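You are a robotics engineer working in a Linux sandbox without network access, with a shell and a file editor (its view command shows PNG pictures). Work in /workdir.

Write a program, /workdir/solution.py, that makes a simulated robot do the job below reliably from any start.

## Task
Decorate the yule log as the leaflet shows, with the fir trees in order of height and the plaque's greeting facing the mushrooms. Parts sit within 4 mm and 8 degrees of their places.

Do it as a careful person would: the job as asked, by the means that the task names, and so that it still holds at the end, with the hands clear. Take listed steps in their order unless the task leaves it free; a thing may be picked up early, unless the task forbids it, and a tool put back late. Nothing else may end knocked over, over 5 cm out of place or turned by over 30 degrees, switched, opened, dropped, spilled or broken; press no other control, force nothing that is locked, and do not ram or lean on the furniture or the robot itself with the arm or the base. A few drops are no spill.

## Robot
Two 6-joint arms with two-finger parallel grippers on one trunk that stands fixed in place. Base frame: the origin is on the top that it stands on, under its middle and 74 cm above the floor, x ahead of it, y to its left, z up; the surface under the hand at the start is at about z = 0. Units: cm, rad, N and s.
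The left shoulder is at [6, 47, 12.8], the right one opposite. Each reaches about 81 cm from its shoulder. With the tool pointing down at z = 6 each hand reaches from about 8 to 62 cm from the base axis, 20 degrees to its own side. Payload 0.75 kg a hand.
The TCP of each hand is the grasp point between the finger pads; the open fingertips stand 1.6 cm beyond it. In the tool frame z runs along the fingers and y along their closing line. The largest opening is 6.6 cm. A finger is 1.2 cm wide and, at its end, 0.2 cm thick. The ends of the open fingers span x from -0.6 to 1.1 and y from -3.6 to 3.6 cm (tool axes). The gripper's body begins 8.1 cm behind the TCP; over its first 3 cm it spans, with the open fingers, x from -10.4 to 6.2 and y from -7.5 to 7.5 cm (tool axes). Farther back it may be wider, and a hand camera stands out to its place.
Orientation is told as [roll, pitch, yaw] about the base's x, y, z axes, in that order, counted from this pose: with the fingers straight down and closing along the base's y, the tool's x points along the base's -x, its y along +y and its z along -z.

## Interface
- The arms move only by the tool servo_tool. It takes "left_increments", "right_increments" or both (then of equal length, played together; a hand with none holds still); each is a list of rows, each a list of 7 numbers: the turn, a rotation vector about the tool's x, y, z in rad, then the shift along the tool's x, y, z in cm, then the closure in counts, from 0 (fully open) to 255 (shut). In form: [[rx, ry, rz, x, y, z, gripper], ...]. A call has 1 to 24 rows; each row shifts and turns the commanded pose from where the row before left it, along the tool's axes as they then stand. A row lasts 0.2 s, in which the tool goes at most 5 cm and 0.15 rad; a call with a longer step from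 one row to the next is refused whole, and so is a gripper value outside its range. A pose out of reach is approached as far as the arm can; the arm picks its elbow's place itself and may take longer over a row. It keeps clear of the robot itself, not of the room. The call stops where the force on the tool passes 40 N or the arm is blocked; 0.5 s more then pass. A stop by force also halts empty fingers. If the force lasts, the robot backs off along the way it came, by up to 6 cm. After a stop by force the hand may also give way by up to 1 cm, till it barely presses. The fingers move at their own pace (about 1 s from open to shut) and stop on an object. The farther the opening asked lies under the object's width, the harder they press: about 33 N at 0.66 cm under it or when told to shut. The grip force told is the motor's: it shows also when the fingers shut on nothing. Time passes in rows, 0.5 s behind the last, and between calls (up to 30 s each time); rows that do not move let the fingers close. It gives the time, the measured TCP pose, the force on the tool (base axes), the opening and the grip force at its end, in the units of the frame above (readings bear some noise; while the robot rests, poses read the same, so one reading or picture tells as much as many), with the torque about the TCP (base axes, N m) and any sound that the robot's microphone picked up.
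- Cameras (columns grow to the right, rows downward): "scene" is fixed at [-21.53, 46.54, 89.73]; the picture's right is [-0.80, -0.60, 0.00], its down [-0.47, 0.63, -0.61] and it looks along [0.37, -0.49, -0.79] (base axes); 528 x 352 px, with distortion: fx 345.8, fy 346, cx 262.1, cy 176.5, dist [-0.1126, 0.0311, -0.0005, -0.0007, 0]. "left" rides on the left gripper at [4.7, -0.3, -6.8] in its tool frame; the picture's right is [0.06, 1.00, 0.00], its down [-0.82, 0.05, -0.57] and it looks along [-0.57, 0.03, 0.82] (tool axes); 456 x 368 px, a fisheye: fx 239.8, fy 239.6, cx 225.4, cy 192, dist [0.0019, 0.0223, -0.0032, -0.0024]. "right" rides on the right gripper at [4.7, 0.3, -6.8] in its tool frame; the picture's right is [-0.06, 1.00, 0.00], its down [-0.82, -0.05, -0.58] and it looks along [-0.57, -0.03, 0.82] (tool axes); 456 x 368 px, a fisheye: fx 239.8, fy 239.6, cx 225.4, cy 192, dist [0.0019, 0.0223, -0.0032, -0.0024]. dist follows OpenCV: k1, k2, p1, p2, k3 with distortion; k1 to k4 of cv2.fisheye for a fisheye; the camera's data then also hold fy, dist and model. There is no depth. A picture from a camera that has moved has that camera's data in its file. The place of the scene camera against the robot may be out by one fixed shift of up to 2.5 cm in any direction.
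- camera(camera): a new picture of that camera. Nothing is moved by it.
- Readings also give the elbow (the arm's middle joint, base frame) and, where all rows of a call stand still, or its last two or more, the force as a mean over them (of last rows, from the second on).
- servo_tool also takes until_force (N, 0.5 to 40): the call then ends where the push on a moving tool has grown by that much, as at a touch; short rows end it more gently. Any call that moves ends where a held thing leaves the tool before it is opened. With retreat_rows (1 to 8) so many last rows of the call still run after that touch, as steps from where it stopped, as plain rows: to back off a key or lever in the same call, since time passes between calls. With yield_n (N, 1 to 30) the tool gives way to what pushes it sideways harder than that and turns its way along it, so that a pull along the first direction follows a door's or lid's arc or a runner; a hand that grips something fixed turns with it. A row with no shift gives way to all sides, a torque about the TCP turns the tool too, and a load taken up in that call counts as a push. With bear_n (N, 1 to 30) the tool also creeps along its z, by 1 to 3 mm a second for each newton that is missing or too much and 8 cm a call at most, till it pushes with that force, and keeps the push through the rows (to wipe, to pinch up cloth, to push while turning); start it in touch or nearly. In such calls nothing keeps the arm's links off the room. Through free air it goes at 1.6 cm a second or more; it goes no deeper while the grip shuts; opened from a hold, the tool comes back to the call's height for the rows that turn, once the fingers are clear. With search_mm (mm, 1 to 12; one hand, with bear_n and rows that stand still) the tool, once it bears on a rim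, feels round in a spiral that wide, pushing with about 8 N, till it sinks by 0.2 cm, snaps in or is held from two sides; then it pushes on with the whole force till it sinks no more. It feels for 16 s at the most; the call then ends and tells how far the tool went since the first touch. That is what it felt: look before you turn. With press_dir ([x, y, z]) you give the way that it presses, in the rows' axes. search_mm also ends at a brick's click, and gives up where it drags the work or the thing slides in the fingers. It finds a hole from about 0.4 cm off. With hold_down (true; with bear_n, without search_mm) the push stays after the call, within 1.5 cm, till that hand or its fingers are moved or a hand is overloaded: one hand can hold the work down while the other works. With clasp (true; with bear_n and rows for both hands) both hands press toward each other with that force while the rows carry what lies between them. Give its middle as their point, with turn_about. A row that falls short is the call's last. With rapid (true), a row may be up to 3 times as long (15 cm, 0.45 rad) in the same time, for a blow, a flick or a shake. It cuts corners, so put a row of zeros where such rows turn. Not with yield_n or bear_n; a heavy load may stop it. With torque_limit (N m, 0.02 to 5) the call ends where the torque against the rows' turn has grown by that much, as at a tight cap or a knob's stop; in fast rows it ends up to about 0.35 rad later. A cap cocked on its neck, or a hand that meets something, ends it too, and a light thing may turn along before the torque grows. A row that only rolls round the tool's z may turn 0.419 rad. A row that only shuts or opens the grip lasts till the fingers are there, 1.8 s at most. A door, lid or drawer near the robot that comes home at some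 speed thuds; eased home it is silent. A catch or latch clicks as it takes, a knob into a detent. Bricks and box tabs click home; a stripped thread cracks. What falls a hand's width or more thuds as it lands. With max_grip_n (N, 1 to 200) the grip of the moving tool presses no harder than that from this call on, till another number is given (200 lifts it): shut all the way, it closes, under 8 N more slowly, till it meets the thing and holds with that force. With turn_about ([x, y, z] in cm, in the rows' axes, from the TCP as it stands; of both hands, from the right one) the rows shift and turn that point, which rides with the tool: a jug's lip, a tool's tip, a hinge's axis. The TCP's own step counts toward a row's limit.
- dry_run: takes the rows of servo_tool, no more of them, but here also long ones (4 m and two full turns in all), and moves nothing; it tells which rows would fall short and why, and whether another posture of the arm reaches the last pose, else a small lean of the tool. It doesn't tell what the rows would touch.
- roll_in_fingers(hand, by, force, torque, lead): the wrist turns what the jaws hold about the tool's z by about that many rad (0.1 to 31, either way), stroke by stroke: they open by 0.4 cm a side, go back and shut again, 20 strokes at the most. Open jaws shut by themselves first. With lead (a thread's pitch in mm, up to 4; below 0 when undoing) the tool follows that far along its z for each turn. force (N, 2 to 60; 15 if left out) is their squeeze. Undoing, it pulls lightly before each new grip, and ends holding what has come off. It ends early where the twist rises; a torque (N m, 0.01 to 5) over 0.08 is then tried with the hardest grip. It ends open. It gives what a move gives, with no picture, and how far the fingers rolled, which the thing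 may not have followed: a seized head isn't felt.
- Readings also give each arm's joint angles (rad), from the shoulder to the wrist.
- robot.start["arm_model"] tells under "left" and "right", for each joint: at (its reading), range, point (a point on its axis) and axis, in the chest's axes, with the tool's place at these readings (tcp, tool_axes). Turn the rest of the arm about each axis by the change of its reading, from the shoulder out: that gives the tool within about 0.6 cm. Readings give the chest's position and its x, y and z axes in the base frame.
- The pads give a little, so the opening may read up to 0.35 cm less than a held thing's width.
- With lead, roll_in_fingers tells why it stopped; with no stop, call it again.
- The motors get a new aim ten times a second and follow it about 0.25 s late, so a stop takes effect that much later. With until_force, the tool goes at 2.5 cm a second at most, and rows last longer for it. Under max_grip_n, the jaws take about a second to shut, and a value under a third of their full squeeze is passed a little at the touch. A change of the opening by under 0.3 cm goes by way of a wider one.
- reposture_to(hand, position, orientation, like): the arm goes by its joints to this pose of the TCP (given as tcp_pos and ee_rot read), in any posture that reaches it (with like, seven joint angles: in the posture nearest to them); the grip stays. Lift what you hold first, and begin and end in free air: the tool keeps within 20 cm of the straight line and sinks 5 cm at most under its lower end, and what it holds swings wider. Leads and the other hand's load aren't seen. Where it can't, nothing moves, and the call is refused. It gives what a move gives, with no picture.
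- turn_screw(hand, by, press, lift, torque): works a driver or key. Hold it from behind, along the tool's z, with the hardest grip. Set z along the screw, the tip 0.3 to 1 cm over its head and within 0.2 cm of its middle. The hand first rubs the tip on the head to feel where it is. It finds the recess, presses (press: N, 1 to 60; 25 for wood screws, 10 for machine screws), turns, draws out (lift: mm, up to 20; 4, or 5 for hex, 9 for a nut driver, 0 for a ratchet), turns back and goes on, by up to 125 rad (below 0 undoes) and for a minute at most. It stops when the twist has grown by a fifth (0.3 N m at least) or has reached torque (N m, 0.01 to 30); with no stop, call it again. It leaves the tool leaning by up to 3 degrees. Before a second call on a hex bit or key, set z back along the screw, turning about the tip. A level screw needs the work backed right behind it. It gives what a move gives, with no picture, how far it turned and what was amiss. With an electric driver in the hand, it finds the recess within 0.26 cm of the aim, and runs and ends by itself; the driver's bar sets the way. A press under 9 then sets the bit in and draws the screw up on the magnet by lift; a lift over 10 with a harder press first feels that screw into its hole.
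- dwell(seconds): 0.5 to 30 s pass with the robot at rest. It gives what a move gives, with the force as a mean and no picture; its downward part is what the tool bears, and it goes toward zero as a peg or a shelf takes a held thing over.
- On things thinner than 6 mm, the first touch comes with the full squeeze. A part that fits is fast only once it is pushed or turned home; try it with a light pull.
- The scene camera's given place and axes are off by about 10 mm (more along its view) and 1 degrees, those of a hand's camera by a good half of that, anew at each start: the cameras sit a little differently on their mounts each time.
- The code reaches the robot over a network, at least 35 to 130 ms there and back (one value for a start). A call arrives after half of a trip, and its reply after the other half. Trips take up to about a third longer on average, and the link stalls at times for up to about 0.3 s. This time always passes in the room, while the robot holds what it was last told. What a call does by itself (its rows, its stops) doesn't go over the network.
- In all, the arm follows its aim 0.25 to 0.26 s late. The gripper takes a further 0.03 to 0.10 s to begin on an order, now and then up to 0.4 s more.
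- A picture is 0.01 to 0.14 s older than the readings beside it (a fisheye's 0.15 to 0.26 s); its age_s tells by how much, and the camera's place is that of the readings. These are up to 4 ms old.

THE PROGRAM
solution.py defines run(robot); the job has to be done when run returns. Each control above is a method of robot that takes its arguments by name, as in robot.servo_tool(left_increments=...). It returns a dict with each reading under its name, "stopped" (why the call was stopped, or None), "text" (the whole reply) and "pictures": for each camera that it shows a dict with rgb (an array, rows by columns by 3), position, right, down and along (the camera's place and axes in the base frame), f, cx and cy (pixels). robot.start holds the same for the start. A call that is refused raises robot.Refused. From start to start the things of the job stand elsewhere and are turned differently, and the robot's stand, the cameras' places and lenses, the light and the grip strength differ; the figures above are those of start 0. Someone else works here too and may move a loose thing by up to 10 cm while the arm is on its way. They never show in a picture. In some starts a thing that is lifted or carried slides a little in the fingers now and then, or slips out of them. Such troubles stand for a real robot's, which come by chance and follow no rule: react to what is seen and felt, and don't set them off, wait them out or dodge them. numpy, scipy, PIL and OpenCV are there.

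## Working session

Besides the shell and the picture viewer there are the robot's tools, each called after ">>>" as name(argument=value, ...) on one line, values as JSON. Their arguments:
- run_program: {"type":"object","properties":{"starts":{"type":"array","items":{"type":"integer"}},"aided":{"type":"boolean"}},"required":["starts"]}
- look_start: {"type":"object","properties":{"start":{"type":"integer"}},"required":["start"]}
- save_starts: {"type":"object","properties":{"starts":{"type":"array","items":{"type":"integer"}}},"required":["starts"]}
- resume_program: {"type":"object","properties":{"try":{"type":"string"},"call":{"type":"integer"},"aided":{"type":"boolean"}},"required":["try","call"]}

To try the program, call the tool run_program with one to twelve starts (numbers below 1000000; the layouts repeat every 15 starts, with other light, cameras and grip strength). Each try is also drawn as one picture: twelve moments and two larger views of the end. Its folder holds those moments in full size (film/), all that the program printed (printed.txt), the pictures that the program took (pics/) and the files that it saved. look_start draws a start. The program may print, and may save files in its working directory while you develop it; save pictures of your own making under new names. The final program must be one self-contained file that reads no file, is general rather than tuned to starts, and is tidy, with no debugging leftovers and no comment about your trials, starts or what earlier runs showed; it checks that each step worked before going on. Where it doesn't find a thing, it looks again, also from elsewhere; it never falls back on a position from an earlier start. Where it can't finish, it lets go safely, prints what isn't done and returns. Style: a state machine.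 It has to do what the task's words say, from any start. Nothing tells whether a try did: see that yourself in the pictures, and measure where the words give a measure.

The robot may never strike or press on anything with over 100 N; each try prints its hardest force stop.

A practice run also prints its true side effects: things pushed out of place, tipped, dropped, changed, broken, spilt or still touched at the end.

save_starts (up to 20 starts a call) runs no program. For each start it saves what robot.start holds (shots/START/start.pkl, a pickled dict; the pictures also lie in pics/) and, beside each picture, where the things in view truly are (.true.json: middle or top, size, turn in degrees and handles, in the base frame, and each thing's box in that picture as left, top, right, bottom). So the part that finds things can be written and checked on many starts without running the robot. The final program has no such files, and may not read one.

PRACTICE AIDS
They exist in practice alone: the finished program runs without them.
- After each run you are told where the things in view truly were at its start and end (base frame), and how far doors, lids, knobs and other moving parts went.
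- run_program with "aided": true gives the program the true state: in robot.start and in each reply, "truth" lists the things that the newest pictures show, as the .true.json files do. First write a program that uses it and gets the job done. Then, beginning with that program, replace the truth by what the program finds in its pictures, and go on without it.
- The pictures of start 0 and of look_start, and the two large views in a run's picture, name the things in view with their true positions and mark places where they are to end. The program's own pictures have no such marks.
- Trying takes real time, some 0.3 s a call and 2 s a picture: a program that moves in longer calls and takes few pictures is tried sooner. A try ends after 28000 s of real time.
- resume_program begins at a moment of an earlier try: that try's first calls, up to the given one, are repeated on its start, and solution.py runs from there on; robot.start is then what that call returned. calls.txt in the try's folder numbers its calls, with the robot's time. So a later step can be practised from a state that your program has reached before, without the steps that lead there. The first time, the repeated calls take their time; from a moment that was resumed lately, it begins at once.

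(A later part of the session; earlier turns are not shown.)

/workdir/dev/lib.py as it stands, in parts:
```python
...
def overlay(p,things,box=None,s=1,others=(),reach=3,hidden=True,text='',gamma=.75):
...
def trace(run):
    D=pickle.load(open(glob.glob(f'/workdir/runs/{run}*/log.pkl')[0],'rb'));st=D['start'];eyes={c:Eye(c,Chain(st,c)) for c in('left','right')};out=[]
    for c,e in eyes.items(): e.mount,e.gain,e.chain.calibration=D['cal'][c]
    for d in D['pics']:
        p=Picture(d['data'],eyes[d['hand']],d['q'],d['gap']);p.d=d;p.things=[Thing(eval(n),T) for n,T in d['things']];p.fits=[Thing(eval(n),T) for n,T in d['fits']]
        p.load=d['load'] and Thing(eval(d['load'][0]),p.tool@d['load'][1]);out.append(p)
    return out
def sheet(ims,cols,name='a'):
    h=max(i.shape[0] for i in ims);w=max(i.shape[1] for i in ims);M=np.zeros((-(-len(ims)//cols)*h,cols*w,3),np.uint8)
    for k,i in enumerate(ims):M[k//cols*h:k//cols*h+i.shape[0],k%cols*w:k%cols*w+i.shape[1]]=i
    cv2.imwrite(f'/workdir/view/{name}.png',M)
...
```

>>> run_program(starts=[0,1,2,3,4,5], aided=true)

```text
start 0: the program ran to its end; ended at 544 s after 233 calls; force stops 0; side effects: none; picture: runs/028_start0/film.png
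truly, at the start (base frame, cm): chocolate end plate middle [20.1, 35.7, 4.6], turned -55.0 degrees; chocolate end plate middle [23.2, 31.1, 4.6], turned -55.0 degrees; greeting plaque middle [26.4, 26.6, 2.7], turned 35.0 degrees; tall fir tree middle [26.6, -35.3, 4.8], turned 81.0 degrees; medium fir tree middle [25.6, -41.9, 4.3], turned 81.0 degrees; small fir tree middle [27.6, -28.8, 3.9], turned 81.0 degrees; mushroom stem middle [0.4, 20.5, 1.7], turned 91.0 degrees; mushroom cap middle [3.6, -23.5, 0.9], turned 105.0 degrees; mushroom stem middle [11.6, 25.3, 1.7], turned 114.0 degrees; mushroom cap middle [16.9, -22.5, 0.9], turned 101.0 degrees; mushroom stem middle [2.6, 16.5, 1.7], turned 102.0 degrees; mushroom cap middle [2.9, -34.5, 0.9], turned 72.0 degrees; yule log leaflet middle [34.6, -2.1, 14.5], turned -90.0 degrees; yule log middle [16.5, -2.2, 3.8], turned -90.0 degrees; tree block middle [26.6, -35.3, 1.5], turned -99.0 degrees; chocolate rack middle [23.2, 31.1, 0.9], turned -55.0 degrees
truly, at the end (base frame, cm): chocolate end plate middle [20.9, 17.2, 0.8], turned -90.0 degrees; chocolate end plate middle [19.1, -15.1, 4.8], turned 90.0 degrees; greeting plaque middle [26.5, 26.5, 2.7], turned 35.0 degrees; tall fir tree middle [26.6, -35.3, 4.8], turned 81.0 degrees; medium fir tree middle [25.6, -41.9, 4.3], turned 81.0 degrees; small fir tree middle [27.6, -28.8, 3.9], turned 81.0 degrees; mushroom stem middle [0.4, 20.5, 1.7], turned 91.0 degrees; mushroom cap middle [3.6, -23.5, 0.9], turned 105.0 degrees; mushroom stem middle [11.6, 25.3, 1.7], turned 114.0 degrees; mushroom cap middle [16.9, -22.5, 0.9], turned 101.0 degrees; mushroom stem middle [2.6, 16.5, 1.7], turned 102.0 degrees; mushroom cap middle [2.9, -34.5, 0.9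], turned 72.0 degrees; tree block middle [26.6, -35.3, 1.5], turned -99.0 degrees; chocolate rack middle [23.2, 31.2, 0.9], turned -55.0 degrees; yule log leaflet middle [34.6, -2.1, 14.5], turned -90.0 degrees; yule log middle [16.5, -2.2, 3.8], turned -90.0 degrees
show right end plate injected slip
carry left end plate injected slip
fetch left end plate the plate is not where it was
choose left end plate o grip brings the left end plate to its place
choose left end plate o grip brings the left end plate to its place
GIVEN UP left end plate
The yule log is decorated.

start 1: the program ran to its end; ended at 508 s after 212 calls; force stops 0; side effects: none; picture: runs/028_start1/film.png
truly, at the start (base frame, cm): chocolate end plate middle [27.1, 35.0, 4.6], turned -76.0 degrees; chocolate end plate middle [28.5, 29.7, 4.6], turned -76.0 degrees; greeting plaque middle [29.8, 24.3, 2.7], turned 14.0 degrees; tall fir tree middle [28.0, -36.1, 4.8], turned 114.0 degrees; medium fir tree middle [30.7, -42.1, 4.3], turned 114.0 degrees; small fir tree middle [25.3, -30.1, 3.9], turned 114.0 degrees; mushroom stem middle [18.8, 32.4, 1.7], turned 119.0 degrees; mushroom cap middle [22.5, -22.3, 0.9], turned 91.0 degrees; mushroom stem middle [0.7, 27.3, 1.7], turned 123.0 degrees; mushroom cap middle [10.8, -23.7, 0.9], turned 91.0 degrees; mushroom stem middle [16.9, 19.1, 1.7], turned 90.0 degrees; mushroom cap middle [11.2, -32.2, 0.9], turned 112.0 degrees; yule log leaflet middle [35.2, -2.6, 14.5], turned -90.0 degrees; yule log middle [16.5, -2.2, 3.8], turned -90.0 degrees; chocolate rack middle [28.5, 29.7, 0.9], turned -76.0 degrees; tree block middle [28.0, -36.1, 1.5], turned -66.0 degrees
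truly, at the end (base frame, cm): chocolate end plate middle [19.0, 10.6, 4.8], turned -90.0 degrees; chocolate end plate middle [11.3, 15.6, 0.9], turned -90.0 degrees; greeting plaque middle [29.8, 24.3, 2.7], turned 14.0 degrees; tall fir tree middle [28.0, -36.1, 4.8], turned 114.0 degrees; medium fir tree middle [30.7, -42.1, 4.3], turned 114.0 degrees; small fir tree middle [25.3, -30.1, 3.9], turned 114.0 degrees; mushroom stem middle [18.8, 32.4, 1.7], turned 119.0 degrees; mushroom cap middle [22.5, -22.3, 0.9], turned 91.0 degrees; mushroom stem middle [0.7, 27.3, 1.7], turned 123.0 degrees; mushroom cap middle [10.8, -23.7, 0.9], turned 91.0 degrees; mushroom stem middle [16.9, 19.1, 1.7], turned 90.0 degrees; mushroom cap middle [11.2, -32.2, 0.9], turned 112.0 degrees; tree block middle [28.0, -36.1, 1.5], turned -66.0 degrees; chocolate rack middle [28.5, 29.7, 0.9], turned -76.0 degrees; yule log leaflet middle [35.2, -2.6, 14.5], turned -90.0 degrees; yule log middle [16.5, -2.2, 3.8], turned -90.0 degrees
show right end plate injected slip
choose right end plate  grip brings the right end plate to its place
choose right end plate  grip brings the right end plate to its place
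choose right end plate  grip brings the right end plate to its place
choose right end plate  grip brings the right end plate to its place
GIVEN UP right end plate
The yule log is decorated.

start 2: the program ran to its end; ended at 834 s after 390 calls; force stops 0; side effects: none; picture: runs/028_start2/film.png
truly, at the start (base frame, cm): chocolate end plate middle [17.2, 30.7, 4.6], turned -84.0 degrees; chocolate end plate middle [17.8, 25.2, 4.6], turned -84.0 degrees; greeting plaque middle [18.5, 19.7, 2.7], turned 6.0 degrees; tall fir tree middle [25.6, -36.2, 4.8], turned 69.0 degrees; medium fir tree middle [23.3, -42.3, 4.3], turned 69.0 degrees; small fir tree middle [28.0, -30.0, 3.9], turned 69.0 degrees; mushroom stem middle [1.1, 22.3, 1.7], turned 116.0 degrees; mushroom cap middle [11.6, -22.5, 0.9], turned 89.0 degrees; mushroom stem middle [4.9, 28.8, 1.7], turned 110.0 degrees; mushroom cap middle [10.2, -31.1, 0.9], turned 109.0 degrees; mushroom stem middle [1.7, 11.7, 1.7], turned 85.0 degrees; mushroom cap middle [4.2, -31.7, 0.9], turned 69.0 degrees; yule log leaflet middle [36.8, 0.6, 14.5], turned -91.0 degrees; yule log middle [16.5, -2.2, 3.8], turned -90.0 degrees; chocolate rack middle [17.8, 25.2, 0.9], turned -84.0 degrees; tree block middle [25.6, -36.2, 1.5], turned -111.0 degrees
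truly, at the end (base frame, cm): chocolate end plate middle [18.9, 29.5, 2.1], turned -92.0 degrees; chocolate end plate middle [19.1, -15.2, 4.8], turned -90.0 degrees; greeting plaque middle [19.1, 17.9, 2.7], turned 7.0 degrees; tall fir tree middle [25.6, -36.2, 4.8], turned 69.0 degrees; medium fir tree middle [23.3, -42.3, 4.3], turned 69.0 degrees; small fir tree middle [28.0, -30.0, 3.9], turned 69.0 degrees; mushroom stem middle [1.1, 22.3, 1.7], turned 116.0 degrees; mushroom cap middle [11.6, -22.5, 0.9], turned 89.0 degrees; mushroom stem middle [4.9, 28.8, 1.7], turned 110.0 degrees; mushroom cap middle [10.2, -31.1, 0.9], turned 109.0 degrees; mushroom stem middle [1.7, 11.7, 1.7], turned 85.0 degrees; mushroom cap middle [4.2, -31.7, 0.9], turned 69.0 degrees; tree block middle [25.6, -36.2, 1.5], turned -111.0 degrees; chocolate rack middle [18.3, 23.6, 0.9], turned -83.0 degrees; yule log middle [16.5, -2.3, 3.8], turned -90.0 degrees; yule log leaflet middle [36.8, 0.6, 14.5], turned -91.0 degrees
show right end plate injected slip
insert left end plate the left end plate does not go in
fetch left end plate the plate is not where it was
fetch right end plate the plate is not where it was
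GIVEN UP left end plate
fetch right end plate the plate is not where it was
show right end plate injected slip
choose right end plate  grip brings the right end plate to its place
The yule log is decorated.

start 3: the program ran to its end; ended at 737 s after 293 calls; force stops 0; side effects: none; picture: runs/028_start3/film.png
truly, at the start (base frame, cm): chocolate end plate middle [26.2, 36.7, 4.6], turned -69.0 degrees; chocolate end plate middle [28.2, 31.5, 4.6], turned -69.0 degrees; greeting plaque middle [30.2, 26.4, 2.7], turned 21.0 degrees; tall fir tree middle [20.0, -30.9, 4.8], turned 76.0 degrees; medium fir tree middle [18.3, -37.2, 4.3], turned 76.0 degrees; small fir tree middle [21.6, -24.5, 3.9], turned 76.0 degrees; mushroom stem middle [1.2, 30.7, 1.7], turned 54.0 degrees; mushroom cap middle [7.6, -19.1, 0.9], turned 126.0 degrees; mushroom stem middle [13.8, 24.5, 1.7], turned 68.0 degrees; mushroom cap middle [7.4, -26.2, 0.9], turned 77.0 degrees; mushroom stem middle [4.2, 19.5, 1.7], turned 120.0 degrees; mushroom cap middle [-0.1, -30.8, 0.9], turned 75.0 degrees; chocolate rack middle [28.2, 31.5, 0.9], turned -69.0 degrees; yule log leaflet middle [35.9, -3.6, 14.5], turned -93.0 degrees; tree block middle [20.0, -30.9, 1.5], turned -104.0 degrees; yule log middle [16.5, 2.8, 3.8], turned -90.0 degrees
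truly, at the end (base frame, cm): chocolate end plate middle [19.1, 15.6, 4.8], turned -90.0 degrees; chocolate end plate middle [21.3, 7.1, 7.7], turned -180.0 degrees; greeting plaque middle [30.5, 25.3, 2.7], turned 23.0 degrees; tall fir tree middle [20.0, -30.9, 4.8], turned 76.0 degrees; medium fir tree middle [18.3, -37.2, 4.3], turned 76.0 degrees; small fir tree middle [21.6, -24.5, 3.9], turned 76.0 degrees; mushroom stem middle [1.2, 30.7, 1.7], turned 54.0 degrees; mushroom cap middle [7.6, -19.1, 0.9], turned 126.0 degrees; mushroom stem middle [13.8, 24.5, 1.7], turned 68.0 degrees; mushroom cap middle [7.4, -26.2, 0.9], turned 77.0 degrees; mushroom stem middle [4.2, 19.5, 1.7], turned 120.0 degrees; mushroom cap middle [-0.1, -30.8, 0.9], turned 75.0 degrees; tree block middle [20.0, -30.9, 1.5], turned -104.0 degrees; chocolate rack middle [28.3, 30.6, 0.9], turned -67.0 degrees; yule log leaflet middle [35.9, -3.6, 14.5], turned -93.0 degrees; yule log middle [16.5, 2.8, 3.8], turned -90.0 degrees
show right end plate injected slip
fetch right end plate the plate is not between the fingers
choose right end plate  grip brings the right end plate to its place
fetch right end plate the plate is not between the fingers
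choose right end plate  grip brings the right end plate to its place
choose right end plate  grip brings the right end plate to its place
GIVEN UP right end plate
The yule log is decorated.

start 4: the program ran to its end; ended at 556 s after 250 calls; force stops 0; side effects: none; picture: runs/028_start4/film.png
truly, at the start (base frame, cm): chocolate end plate middle [18.2, 32.7, 4.6], turned -82.0 degrees; chocolate end plate middle [19.0, 27.3, 4.6], turned -82.0 degrees; greeting plaque middle [19.8, 21.8, 2.7], turned 8.0 degrees; tall fir tree middle [22.5, -34.3, 4.8], turned 80.0 degrees; medium fir tree middle [21.4, -40.8, 4.3], turned 80.0 degrees; small fir tree middle [23.6, -27.8, 3.9], turned 80.0 degrees; mushroom stem middle [9.9, 31.8, 1.7], turned 64.0 degrees; mushroom cap middle [13.7, -23.9, 0.9], turned 108.0 degrees; mushroom stem middle [3.5, 27.3, 1.7], turned 90.0 degrees; mushroom cap middle [4.3, -31.9, 0.9], turned 52.0 degrees; mushroom stem middle [2.2, 8.0, 1.7], turned 103.0 degrees; mushroom cap middle [11.0, -30.1, 0.9], turned 93.0 degrees; yule log leaflet middle [36.2, 1.4, 14.5], turned -92.0 degrees; yule log middle [16.5, -2.2, 3.8], turned -90.0 degrees; chocolate rack middle [19.0, 27.3, 0.9], turned -82.0 degrees; tree block middle [22.5, -34.3, 1.5], turned -100.0 degrees
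truly, at the end (base frame, cm): chocolate end plate middle [14.7, 21.7, 1.5], turned 12.0 degrees; chocolate end plate middle [19.0, -15.1, 4.8], turned 90.0 degrees; greeting plaque middle [20.8, 16.3, 2.7], turned -1.0 degrees; tall fir tree middle [22.5, -34.3, 4.8], turned 80.0 degrees; medium fir tree middle [21.4, -40.8, 4.3], turned 80.0 degrees; small fir tree middle [23.6, -27.8, 3.9], turned 80.0 degrees; mushroom stem middle [9.9, 31.8, 1.7], turned 64.0 degrees; mushroom cap middle [13.7, -23.9, 0.9], turned 108.0 degrees; mushroom stem middle [3.5, 27.3, 1.7], turned 90.0 degrees; mushroom cap middle [4.3, -31.9, 0.9], turned 52.0 degrees; mushroom stem middle [2.2, 8.0, 1.7], turned 103.0 degrees; mushroom cap middle [11.0, -30.1, 0.9], turned 93.0 degrees; tree block middle [22.5, -34.3, 1.5], turned -100.0 degrees; chocolate rack middle [20.8, 22.0, 0.9], turned -91.0 degrees; yule log middle [16.5, -2.3, 3.8], turned -90.0 degrees; yule log leaflet middle [36.2, 1.4, 14.5], turned -92.0 degrees
show right end plate injected slip
fetch left end plate the plate is not where it was
fetch left end plate the plate is not where it was
carry left end plate injected slip
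insert left end plate l; the commanded pose is now the measured one
GIVEN UP left end plate
The yule log is decorated.

start 5: the program ran to its end; ended at 828 s after 344 calls; force stops 0; side effects: none; picture: runs/028_start5/film.png
truly, at the start (base frame, cm): chocolate end plate middle [16.5, 32.6, 4.6], turned -79.0 degrees; chocolate end plate middle [17.6, 27.2, 4.6], turned -79.0 degrees; greeting plaque middle [18.6, 21.8, 2.7], turned 11.0 degrees; tall fir tree middle [25.0, -34.8, 4.8], turned 68.0 degrees; medium fir tree middle [22.6, -40.9, 4.3], turned 68.0 degrees; small fir tree middle [27.5, -28.7, 3.9], turned 68.0 degrees; mushroom stem middle [2.0, 29.9, 1.7], turned 93.0 degrees; mushroom cap middle [14.7, -22.5, 0.9], turned 128.0 degrees; mushroom stem middle [2.8, 25.3, 1.7], turned 99.0 degrees; mushroom cap middle [7.0, -32.2, 0.9], turned 87.0 degrees; mushroom stem middle [4.0, 17.6, 1.7], turned 94.0 degrees; mushroom cap middle [14.2, -35.0, 0.9], turned 99.0 degrees; yule log leaflet middle [34.6, -1.6, 14.5], turned -89.0 degrees; yule log middle [16.5, -2.2, 3.8], turned -90.0 degrees; tree block middle [25.0, -34.8, 1.5], turned -112.0 degrees; chocolate rack middle [17.6, 27.2, 0.9], turned -79.0 degrees
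truly, at the end (base frame, cm): chocolate end plate middle [13.0, 31.1, 2.1], turned 101.0 degrees; chocolate end plate middle [17.6, 26.7, 2.2], turned 140.0 degrees; greeting plaque middle [18.6, 21.5, 2.7], turned 11.0 degrees; tall fir tree middle [25.0, -34.8, 4.8], turned 68.0 degrees; medium fir tree middle [22.6, -40.9, 4.3], turned 68.0 degrees; small fir tree middle [27.5, -28.7, 3.9], turned 68.0 degrees; mushroom stem middle [2.0, 29.9, 1.7], turned 93.0 degrees; mushroom cap middle [14.7, -22.5, 0.9], turned 128.0 degrees; mushroom stem middle [2.8, 25.3, 1.7], turned 99.0 degrees; mushroom cap middle [7.0, -32.2, 0.9], turned 87.0 degrees; mushroom stem middle [4.0, 17.6, 1.7], turned 94.0 degrees; mushroom cap middle [14.2, -35.0, 0.9], turned 99.0 degrees; tree block middle [25.0, -34.8, 1.5], turned -112.0 degrees; chocolate rack middle [17.5, 27.2, 0.9], turned -79.0 degrees; yule log leaflet middle [34.6, -1.6, 14.5], turned -89.0 degrees; yule log middle [16.5, -2.2, 3.8], turned -90.0 degrees
show right end plate injected slip
fetch left end plate the plate is not between the fingers
fetch left end plate the plate is not between the fingers
fetch left end plate the plate is not between the fingers
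GIVEN UP left end plate
show right end plate injected slip
fetch right end plate the plate is not between the fingers
choose right end plate  grip brings the right end plate to its place
choose right end plate  grip brings the right end plate to its place
GIVEN UP right end plate
The yule log is decorated.
```

```bash
cd /workdir; cat > dev/tr.sh <<'E'
#!/bin/sh
grep -E "^(FALL|FOUND|PLAN|## |  !!)" /workdir/runs/$1/trace.txt | sed 's/array(//g; s/np.float64//g; s/mushroom //; s/ fir tree//; s/ end plate//; s/  */ /g; s/## TROUBLE/#/' | grep -v "injected" | grep -v "^PLAN.*lean 0 " | sed 's/\] \(left\|right\|tall\|medium\|small\|middle\) .*/]/' | cut -c1-120 | head -${2:-40}
E
chmod +x dev/tr.sh; for s in 0 1 2 3 4 5; do echo start $s; dev/tr.sh 028_start$s 14; done; cd dev; cat > d6.py <<'E'
from lib import *
ims=[]
for a in sys.argv[2:]:
    run,ns=a.split(':');P=trace(run)
    for n in map(int,ns.split(',')):
        p=P[n];ims.append(cv2.resize(overlay(p,p.fits[-1:] if sys.argv[1]=='f' else [],text=f'{run[-1]}/{n}',others=p.things),None,fx=.75,fy=.75,interpolation=cv2.INTER_AREA))
sheet(ims,4)
E
```

```text
start 0
FALL plate row 1 at [18.91 34.93 8. ] gap 0.0
FALL plate row 6 at [18.82 11.42 8.48] gap 0.0
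# fetch left the plate is not where it was
FOUND [45, 46, 47] [21.48 18.28 1.5 ] ([20.61, 17.1 , 0.71]), 85) truth ([20.9, 17.2, 0.8], 85)
# choose left no grip brings the left end plate to its place
FOUND [51, 52, 53] [20.67 17.43 1.5 ] ([20.62, 17.19, 0.73]), 85) truth ([20.9, 17.2, 0.8], 85)
# choose left no grip brings the left end plate to its place
## GIVEN UP left
start 1
FALL plate row 8 at [19.95 4.85 15.43] gap 0.0
FOUND [24, 25, 26] [10.12 15.3 1.5 ] ([10.44, 15.91, 0.91]), 83) truth ([11.3, 15.6, 0.9], 89)
# choose right no grip brings the right end plate to its place
FOUND [36, 37, 38] [10.61 15.76 1.5 ] ([10.45, 15.85, 0.89]), 83) truth ([11.3, 15.6, 0.9], 89)
# choose right no grip brings the right end plate to its place
FOUND [42, 43, 44] [10.17 15.47 1.5 ] ([10.38, 15.89, 0.91]), 82) truth ([11.3, 15.6, 0.9], 89)
# choose right no grip brings the right end plate to its place
FOUND [48, 49, 50] [ 9.94 15.81 1.5 ] ([10.28, 15.98, 0.88]), 82) truth ([11.3, 15.6, 0.9], 89)
# choose right no grip brings the right end plate to its place
## GIVEN UP right
start 2
FALL plate row 5 at [16.94 32.42 11.44] gap 0.01
FOUND [24, 25, 26] [18.5 30.04 1.5 ] ([18.7 , 29.78, 2.04]), 89) truth ([19.6, 30.2, 2.1], 90)
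PLAN [18.7 29.78 2.04] lean 89 [('left', (0.4), 15)]
# insert left the left end plate does not go in
PLAN [17.51 29.35 4.96] lean 45 [('left', (0.4), 15)]
# fetch left the plate is not where it was
# fetch right the plate is not where it was
## GIVEN UP left
# fetch right the plate is not where it was
FALL plate row 3 at [16.08 12.13 13.49] gap 0.0
FOUND [58, 59, 60] [17.52 28.93 1.5 ] ([17.82, 28.77, 2.01]), 89) truth ([18.7, 29.0, 2.1], 90)
# choose right no grip brings the right end plate to its place
FOUND [64, 65, 66] [16.83 17.42 1.5 ] ([17.26, 19.03, 3.39]), 48) truth ([18.1, 19.2, 3.4], 48)
PLAN [17.26 19.03 3.39] lean 48 [('right', (3.6), 35)]
start 3
FALL plate row 13 at [15. 4.99 14.98] gap 0.0
FOUND [24, 25, 26] [26.15 5.09 1.5 ] None truth ([18.3, 5.9, 7.9], 90)
FOUND [27, 28, 29] [14.15 1.33 1.5 ] None truth ([18.3, 5.9, 7.9], 90)
FOUND [30, 31, 32] [11.96 8.15 1.5 ] ([18.27, 6.09, 7.97]), 90) truth ([18.3, 5.9, 7.9], 90)
PLAN [18.27 6.09 7.97] lean 90 [('right', (1.6), 5)]
# fetch right the plate is not between the fingers
FOUND [38, 39, 40] [23.9 7.02 1.5 ] ([19.6 , 6.88, 7.95]), 90) truth ([19.6, 6.7, 7.9], 90)
# choose right no grip brings the right end plate to its place
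FOUND [50, 51, 52] [13.72 2.65 1.5 ] ([19.49, 7.04, 8.08]), 89) truth ([19.6, 6.7, 7.9], 90)
PLAN [19.49 7.04 8.08] lean 89 [('right', (2.3), 5)]
# fetch right the plate is not between the fingers
FOUND [58, 59, 60] [24.45 5.74 1.5 ] ([21.24, 7.28, 7.77]), 81) truth ([21.3, 7.1, 7.7], 82)
# choose right no grip brings the right end plate to its place
FOUND [64, 65, 66] [24.44 8.75 1.5 ] ([21.23, 7.32, 7.76]), 82) truth ([21.3, 7.1, 7.7], 82)
start 4
FALL plate row 2 at [18.9 19.82 12.83] gap 0.0
# fetch left the plate is not where it was
# fetch left the plate is not where it was
FALL plate row 5 at [17.08 27.26 8.89] gap 0.0
FOUND [50, 51, 52] [14.16 25.46 1.5 ] ([14.22, 25.61, 1.5 ]), 70) truth ([13.4, 25.4, 1.6], 90)
PLAN [14.22 25.61 1.5 ] lean 70 [('left', (3.2), 5)]
 !! ['stopped in row 7 (left hand): the held thing left the tool; the commanded pose is now the measured one']
# insert left the left arm was stopped: stopped in row 7 (left hand): the held thing left the tool; the commanded pose i
## GIVEN UP left
start 5
FALL plate row 6 at [16.91 34.25 11.04] gap 0.01
FOUND [24, 25, 26] [17.6 31.64 1.5 ] ([17.67, 31.46, 2.34]), 90) truth ([18.0, 31.7, 2.1], 90)
PLAN [17.67 31.46 2.34] lean 90 [('left', (0.4), 15)]
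# fetch left the plate is not between the fingers
FOUND [32, 33, 34] [16.07 31.63 1.5 ] ([16.14, 31.45, 2.24]), 89) truth ([16.6, 31.6, 2.1], 90)
PLAN [16.14 31.45 2.24] lean 89 [('left', (4.1), 15)]
# fetch left the plate is not between the fingers
FOUND [40, 41, 42] [14.67 32.22 1.5 ] ([14.78, 31.55, 2.25]), 89) truth ([15.5, 31.5, 2.1], 90)
PLAN [14.78 31.55 2.25] lean 89 [('left', (7.5), 5)]
# fetch left the plate is not between the fingers
## GIVEN UP left
FALL plate row 14 at [14.34 28.2 13.18] gap 0.02
FOUND [51, 52, 53] [15.92 28.5 1.5 ] ([18.9 , 26.48, 2.37]), 89) truth ([19.3, 26.7, 2.1], 90)
PLAN [18.9 26.48 2.37] lean 89 [('left', (2.2), 15), ('right', (5.2), 45)]
```

```bash
cd /workdir; awk '/^PLAN.*lean 90/{f=1} f{print} /TROUBLE fetch/{if(f)exit}' runs/028_start5/trace.txt | grep -v "    fit" | cut -c1-170; awk '/^PLAN.*lean 89/{f=1} f{print} /== insert/{if(f)exit}' runs/028_start2/trace.txt | grep -v "    fit" | cut -c1-170; cd dev; python d6.py f 028_start5:24,25,27,28 028_start2:27,28,29,31
```

```text
PLAN [17.67 31.46  2.34] lean 90 [('left', np.float64(0.4), 15)] left end plate [18.37 10.5   0.8 ]
== fetch left end plate cpu 37 t 188.2
  move left 5 by [ 6.16  2.08 -4.85] miss mm [-1.91 -0.89 -0.51] deg 0.6
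  pic 27 left tcp [22.92 36.75  6.12] gap 2.79 believed [17.67 31.46  2.34] truth plate [18.0, 31.7, 2.1] yaw -118.0 tilt 90
  move left 2 by [-1.03 -0.78 -1.58] miss mm [ 1.07 -0.71  0.91] deg 0.6
  move left 1 by [-0.11  0.07 -0.09] miss mm [ 0.67 -0.63  0.2 ] deg 0.2
  pic 28 left tcp [21.92 35.92  4.55] gap 2.79 believed [17.81 31.51  2.26] truth plate [18.0, 31.7, 2.1] yaw -118.0 tilt 90
  move left 2 by [-1.33 -0.84 -1.53] miss mm [ 0.65 -0.2   0.97] deg 0.3
  move left 11 by [-1.62 -0.33  5.02] miss mm [0.1  0.67 0.48] deg 0.3
## TROUBLE fetch left end plate the plate is not between the fingers
PLAN [18.7  29.78  2.04] lean 89 [('left', np.float64(0.4), 15)] left end plate [18.06 10.36  0.8 ]
== fetch left end plate cpu 38 t 186.5
  move left 5 by [ 6.14  2.01 -5.02] miss mm [-0.19 -0.75  1.97] deg 0.7
  pic 27 left tcp [24.03 35.1   6.06] gap 2.77 believed [18.7  29.78  2.04] truth plate [19.6, 30.2, 2.1] yaw -153.0 tilt 90
  move left 2 by [-1.37 -0.96 -1.58] miss mm [-0.49 -0.83 -1.01] deg 0.4
  move left 1 by [0.05 0.08 0.1 ] miss mm [-0.69 -0.83 -1.01] deg 0.4
  move left 1 by [0.07 0.08 0.1 ] miss mm [-0.02 -0.83 -1.04] deg 0.1
  move left 1 by [0.   0.08 0.1 ] miss mm [-0.24 -0.34 -1.06] deg 0.4
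  pic 28 left tcp [22.58 34.06  4.35] gap 2.77 believed [18.66 29.62  2.2 ] truth plate [19.6, 30.2, 2.1] yaw -153.0 tilt 90
  move left 2 by [-1.23 -0.8  -1.37] miss mm [-0.56 -0.27  0.11] deg 0.2
  move left 11 by [-1.49 -0.38  5.08] miss mm [ 0.68  1.77 -1.1 ] deg 0.4
  pic 29 left tcp [19.8  32.98  7.93] gap 0.51 believed [17.56 29.33  4.81] truth plate [17.9, 29.9, 4.6] yaw 14.0 tilt 89
  move left 4 by [-0.   -0.    2.44] miss mm [-0.34  1.48 -1.07] deg 0.2
== show left end plate cpu 39 t 220.8
== carry left end plate cpu 39 t 220.8
  move left 20 by [ -5.44 -21.9    1.78] miss mm [ 1.47 -0.01  4.26] deg 1.4
  pic 30 left tcp [14.49 11.21 12.44] gap 0.49 believed [18.08 11.25  8.54] truth plate [18.8, 11.4, 7.7] yaw 91.0 tilt 83 onlog [ 2.3 13.6  7.7]
    => onlog [ 2.45 13.63  8.9 ] lean 12.8
  move left 3 by [ 0.31 -0.78 -1.06] miss mm [ 0.04 -0.47  1.67] deg 0.6
== insert left end plate cpu 40 t 230.6
```

View /workdir/view/a.png

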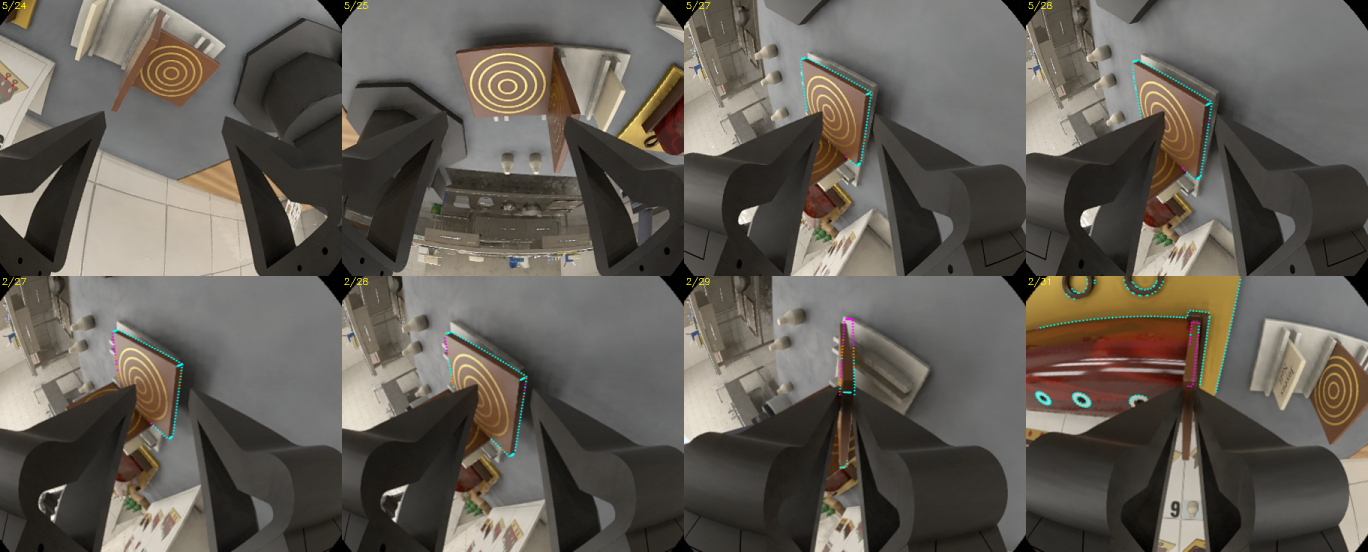

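```bash
cd /workdir && ls && wc -l src/* dev/baseline1.py && cat build.sh
```

```text
build.sh
dev
mont.py
pics
runs
shots
solution.py
src
start0
view
    86 src/10_geometry.py
   217 src/15_shapes.py
   232 src/20_arm.py
    31 src/28_colour.py
   281 src/30_vision.py
   190 src/35_finding.py
    98 src/37_fallen.py
   236 src/40_planning.py
   115 src/45_hands.py
   254 src/50_bench.py
   338 src/60_job.py
  1865 dev/baseline1.py
  3943 total
#!/bin/sh
# build.sh [extra files]: concatenates src/*.py (and extras) into solution.py and dev/sol.py
cd /workdir; cat src/*.py > dev/sol.py; cat src/*.py "$@" > solution.py
```

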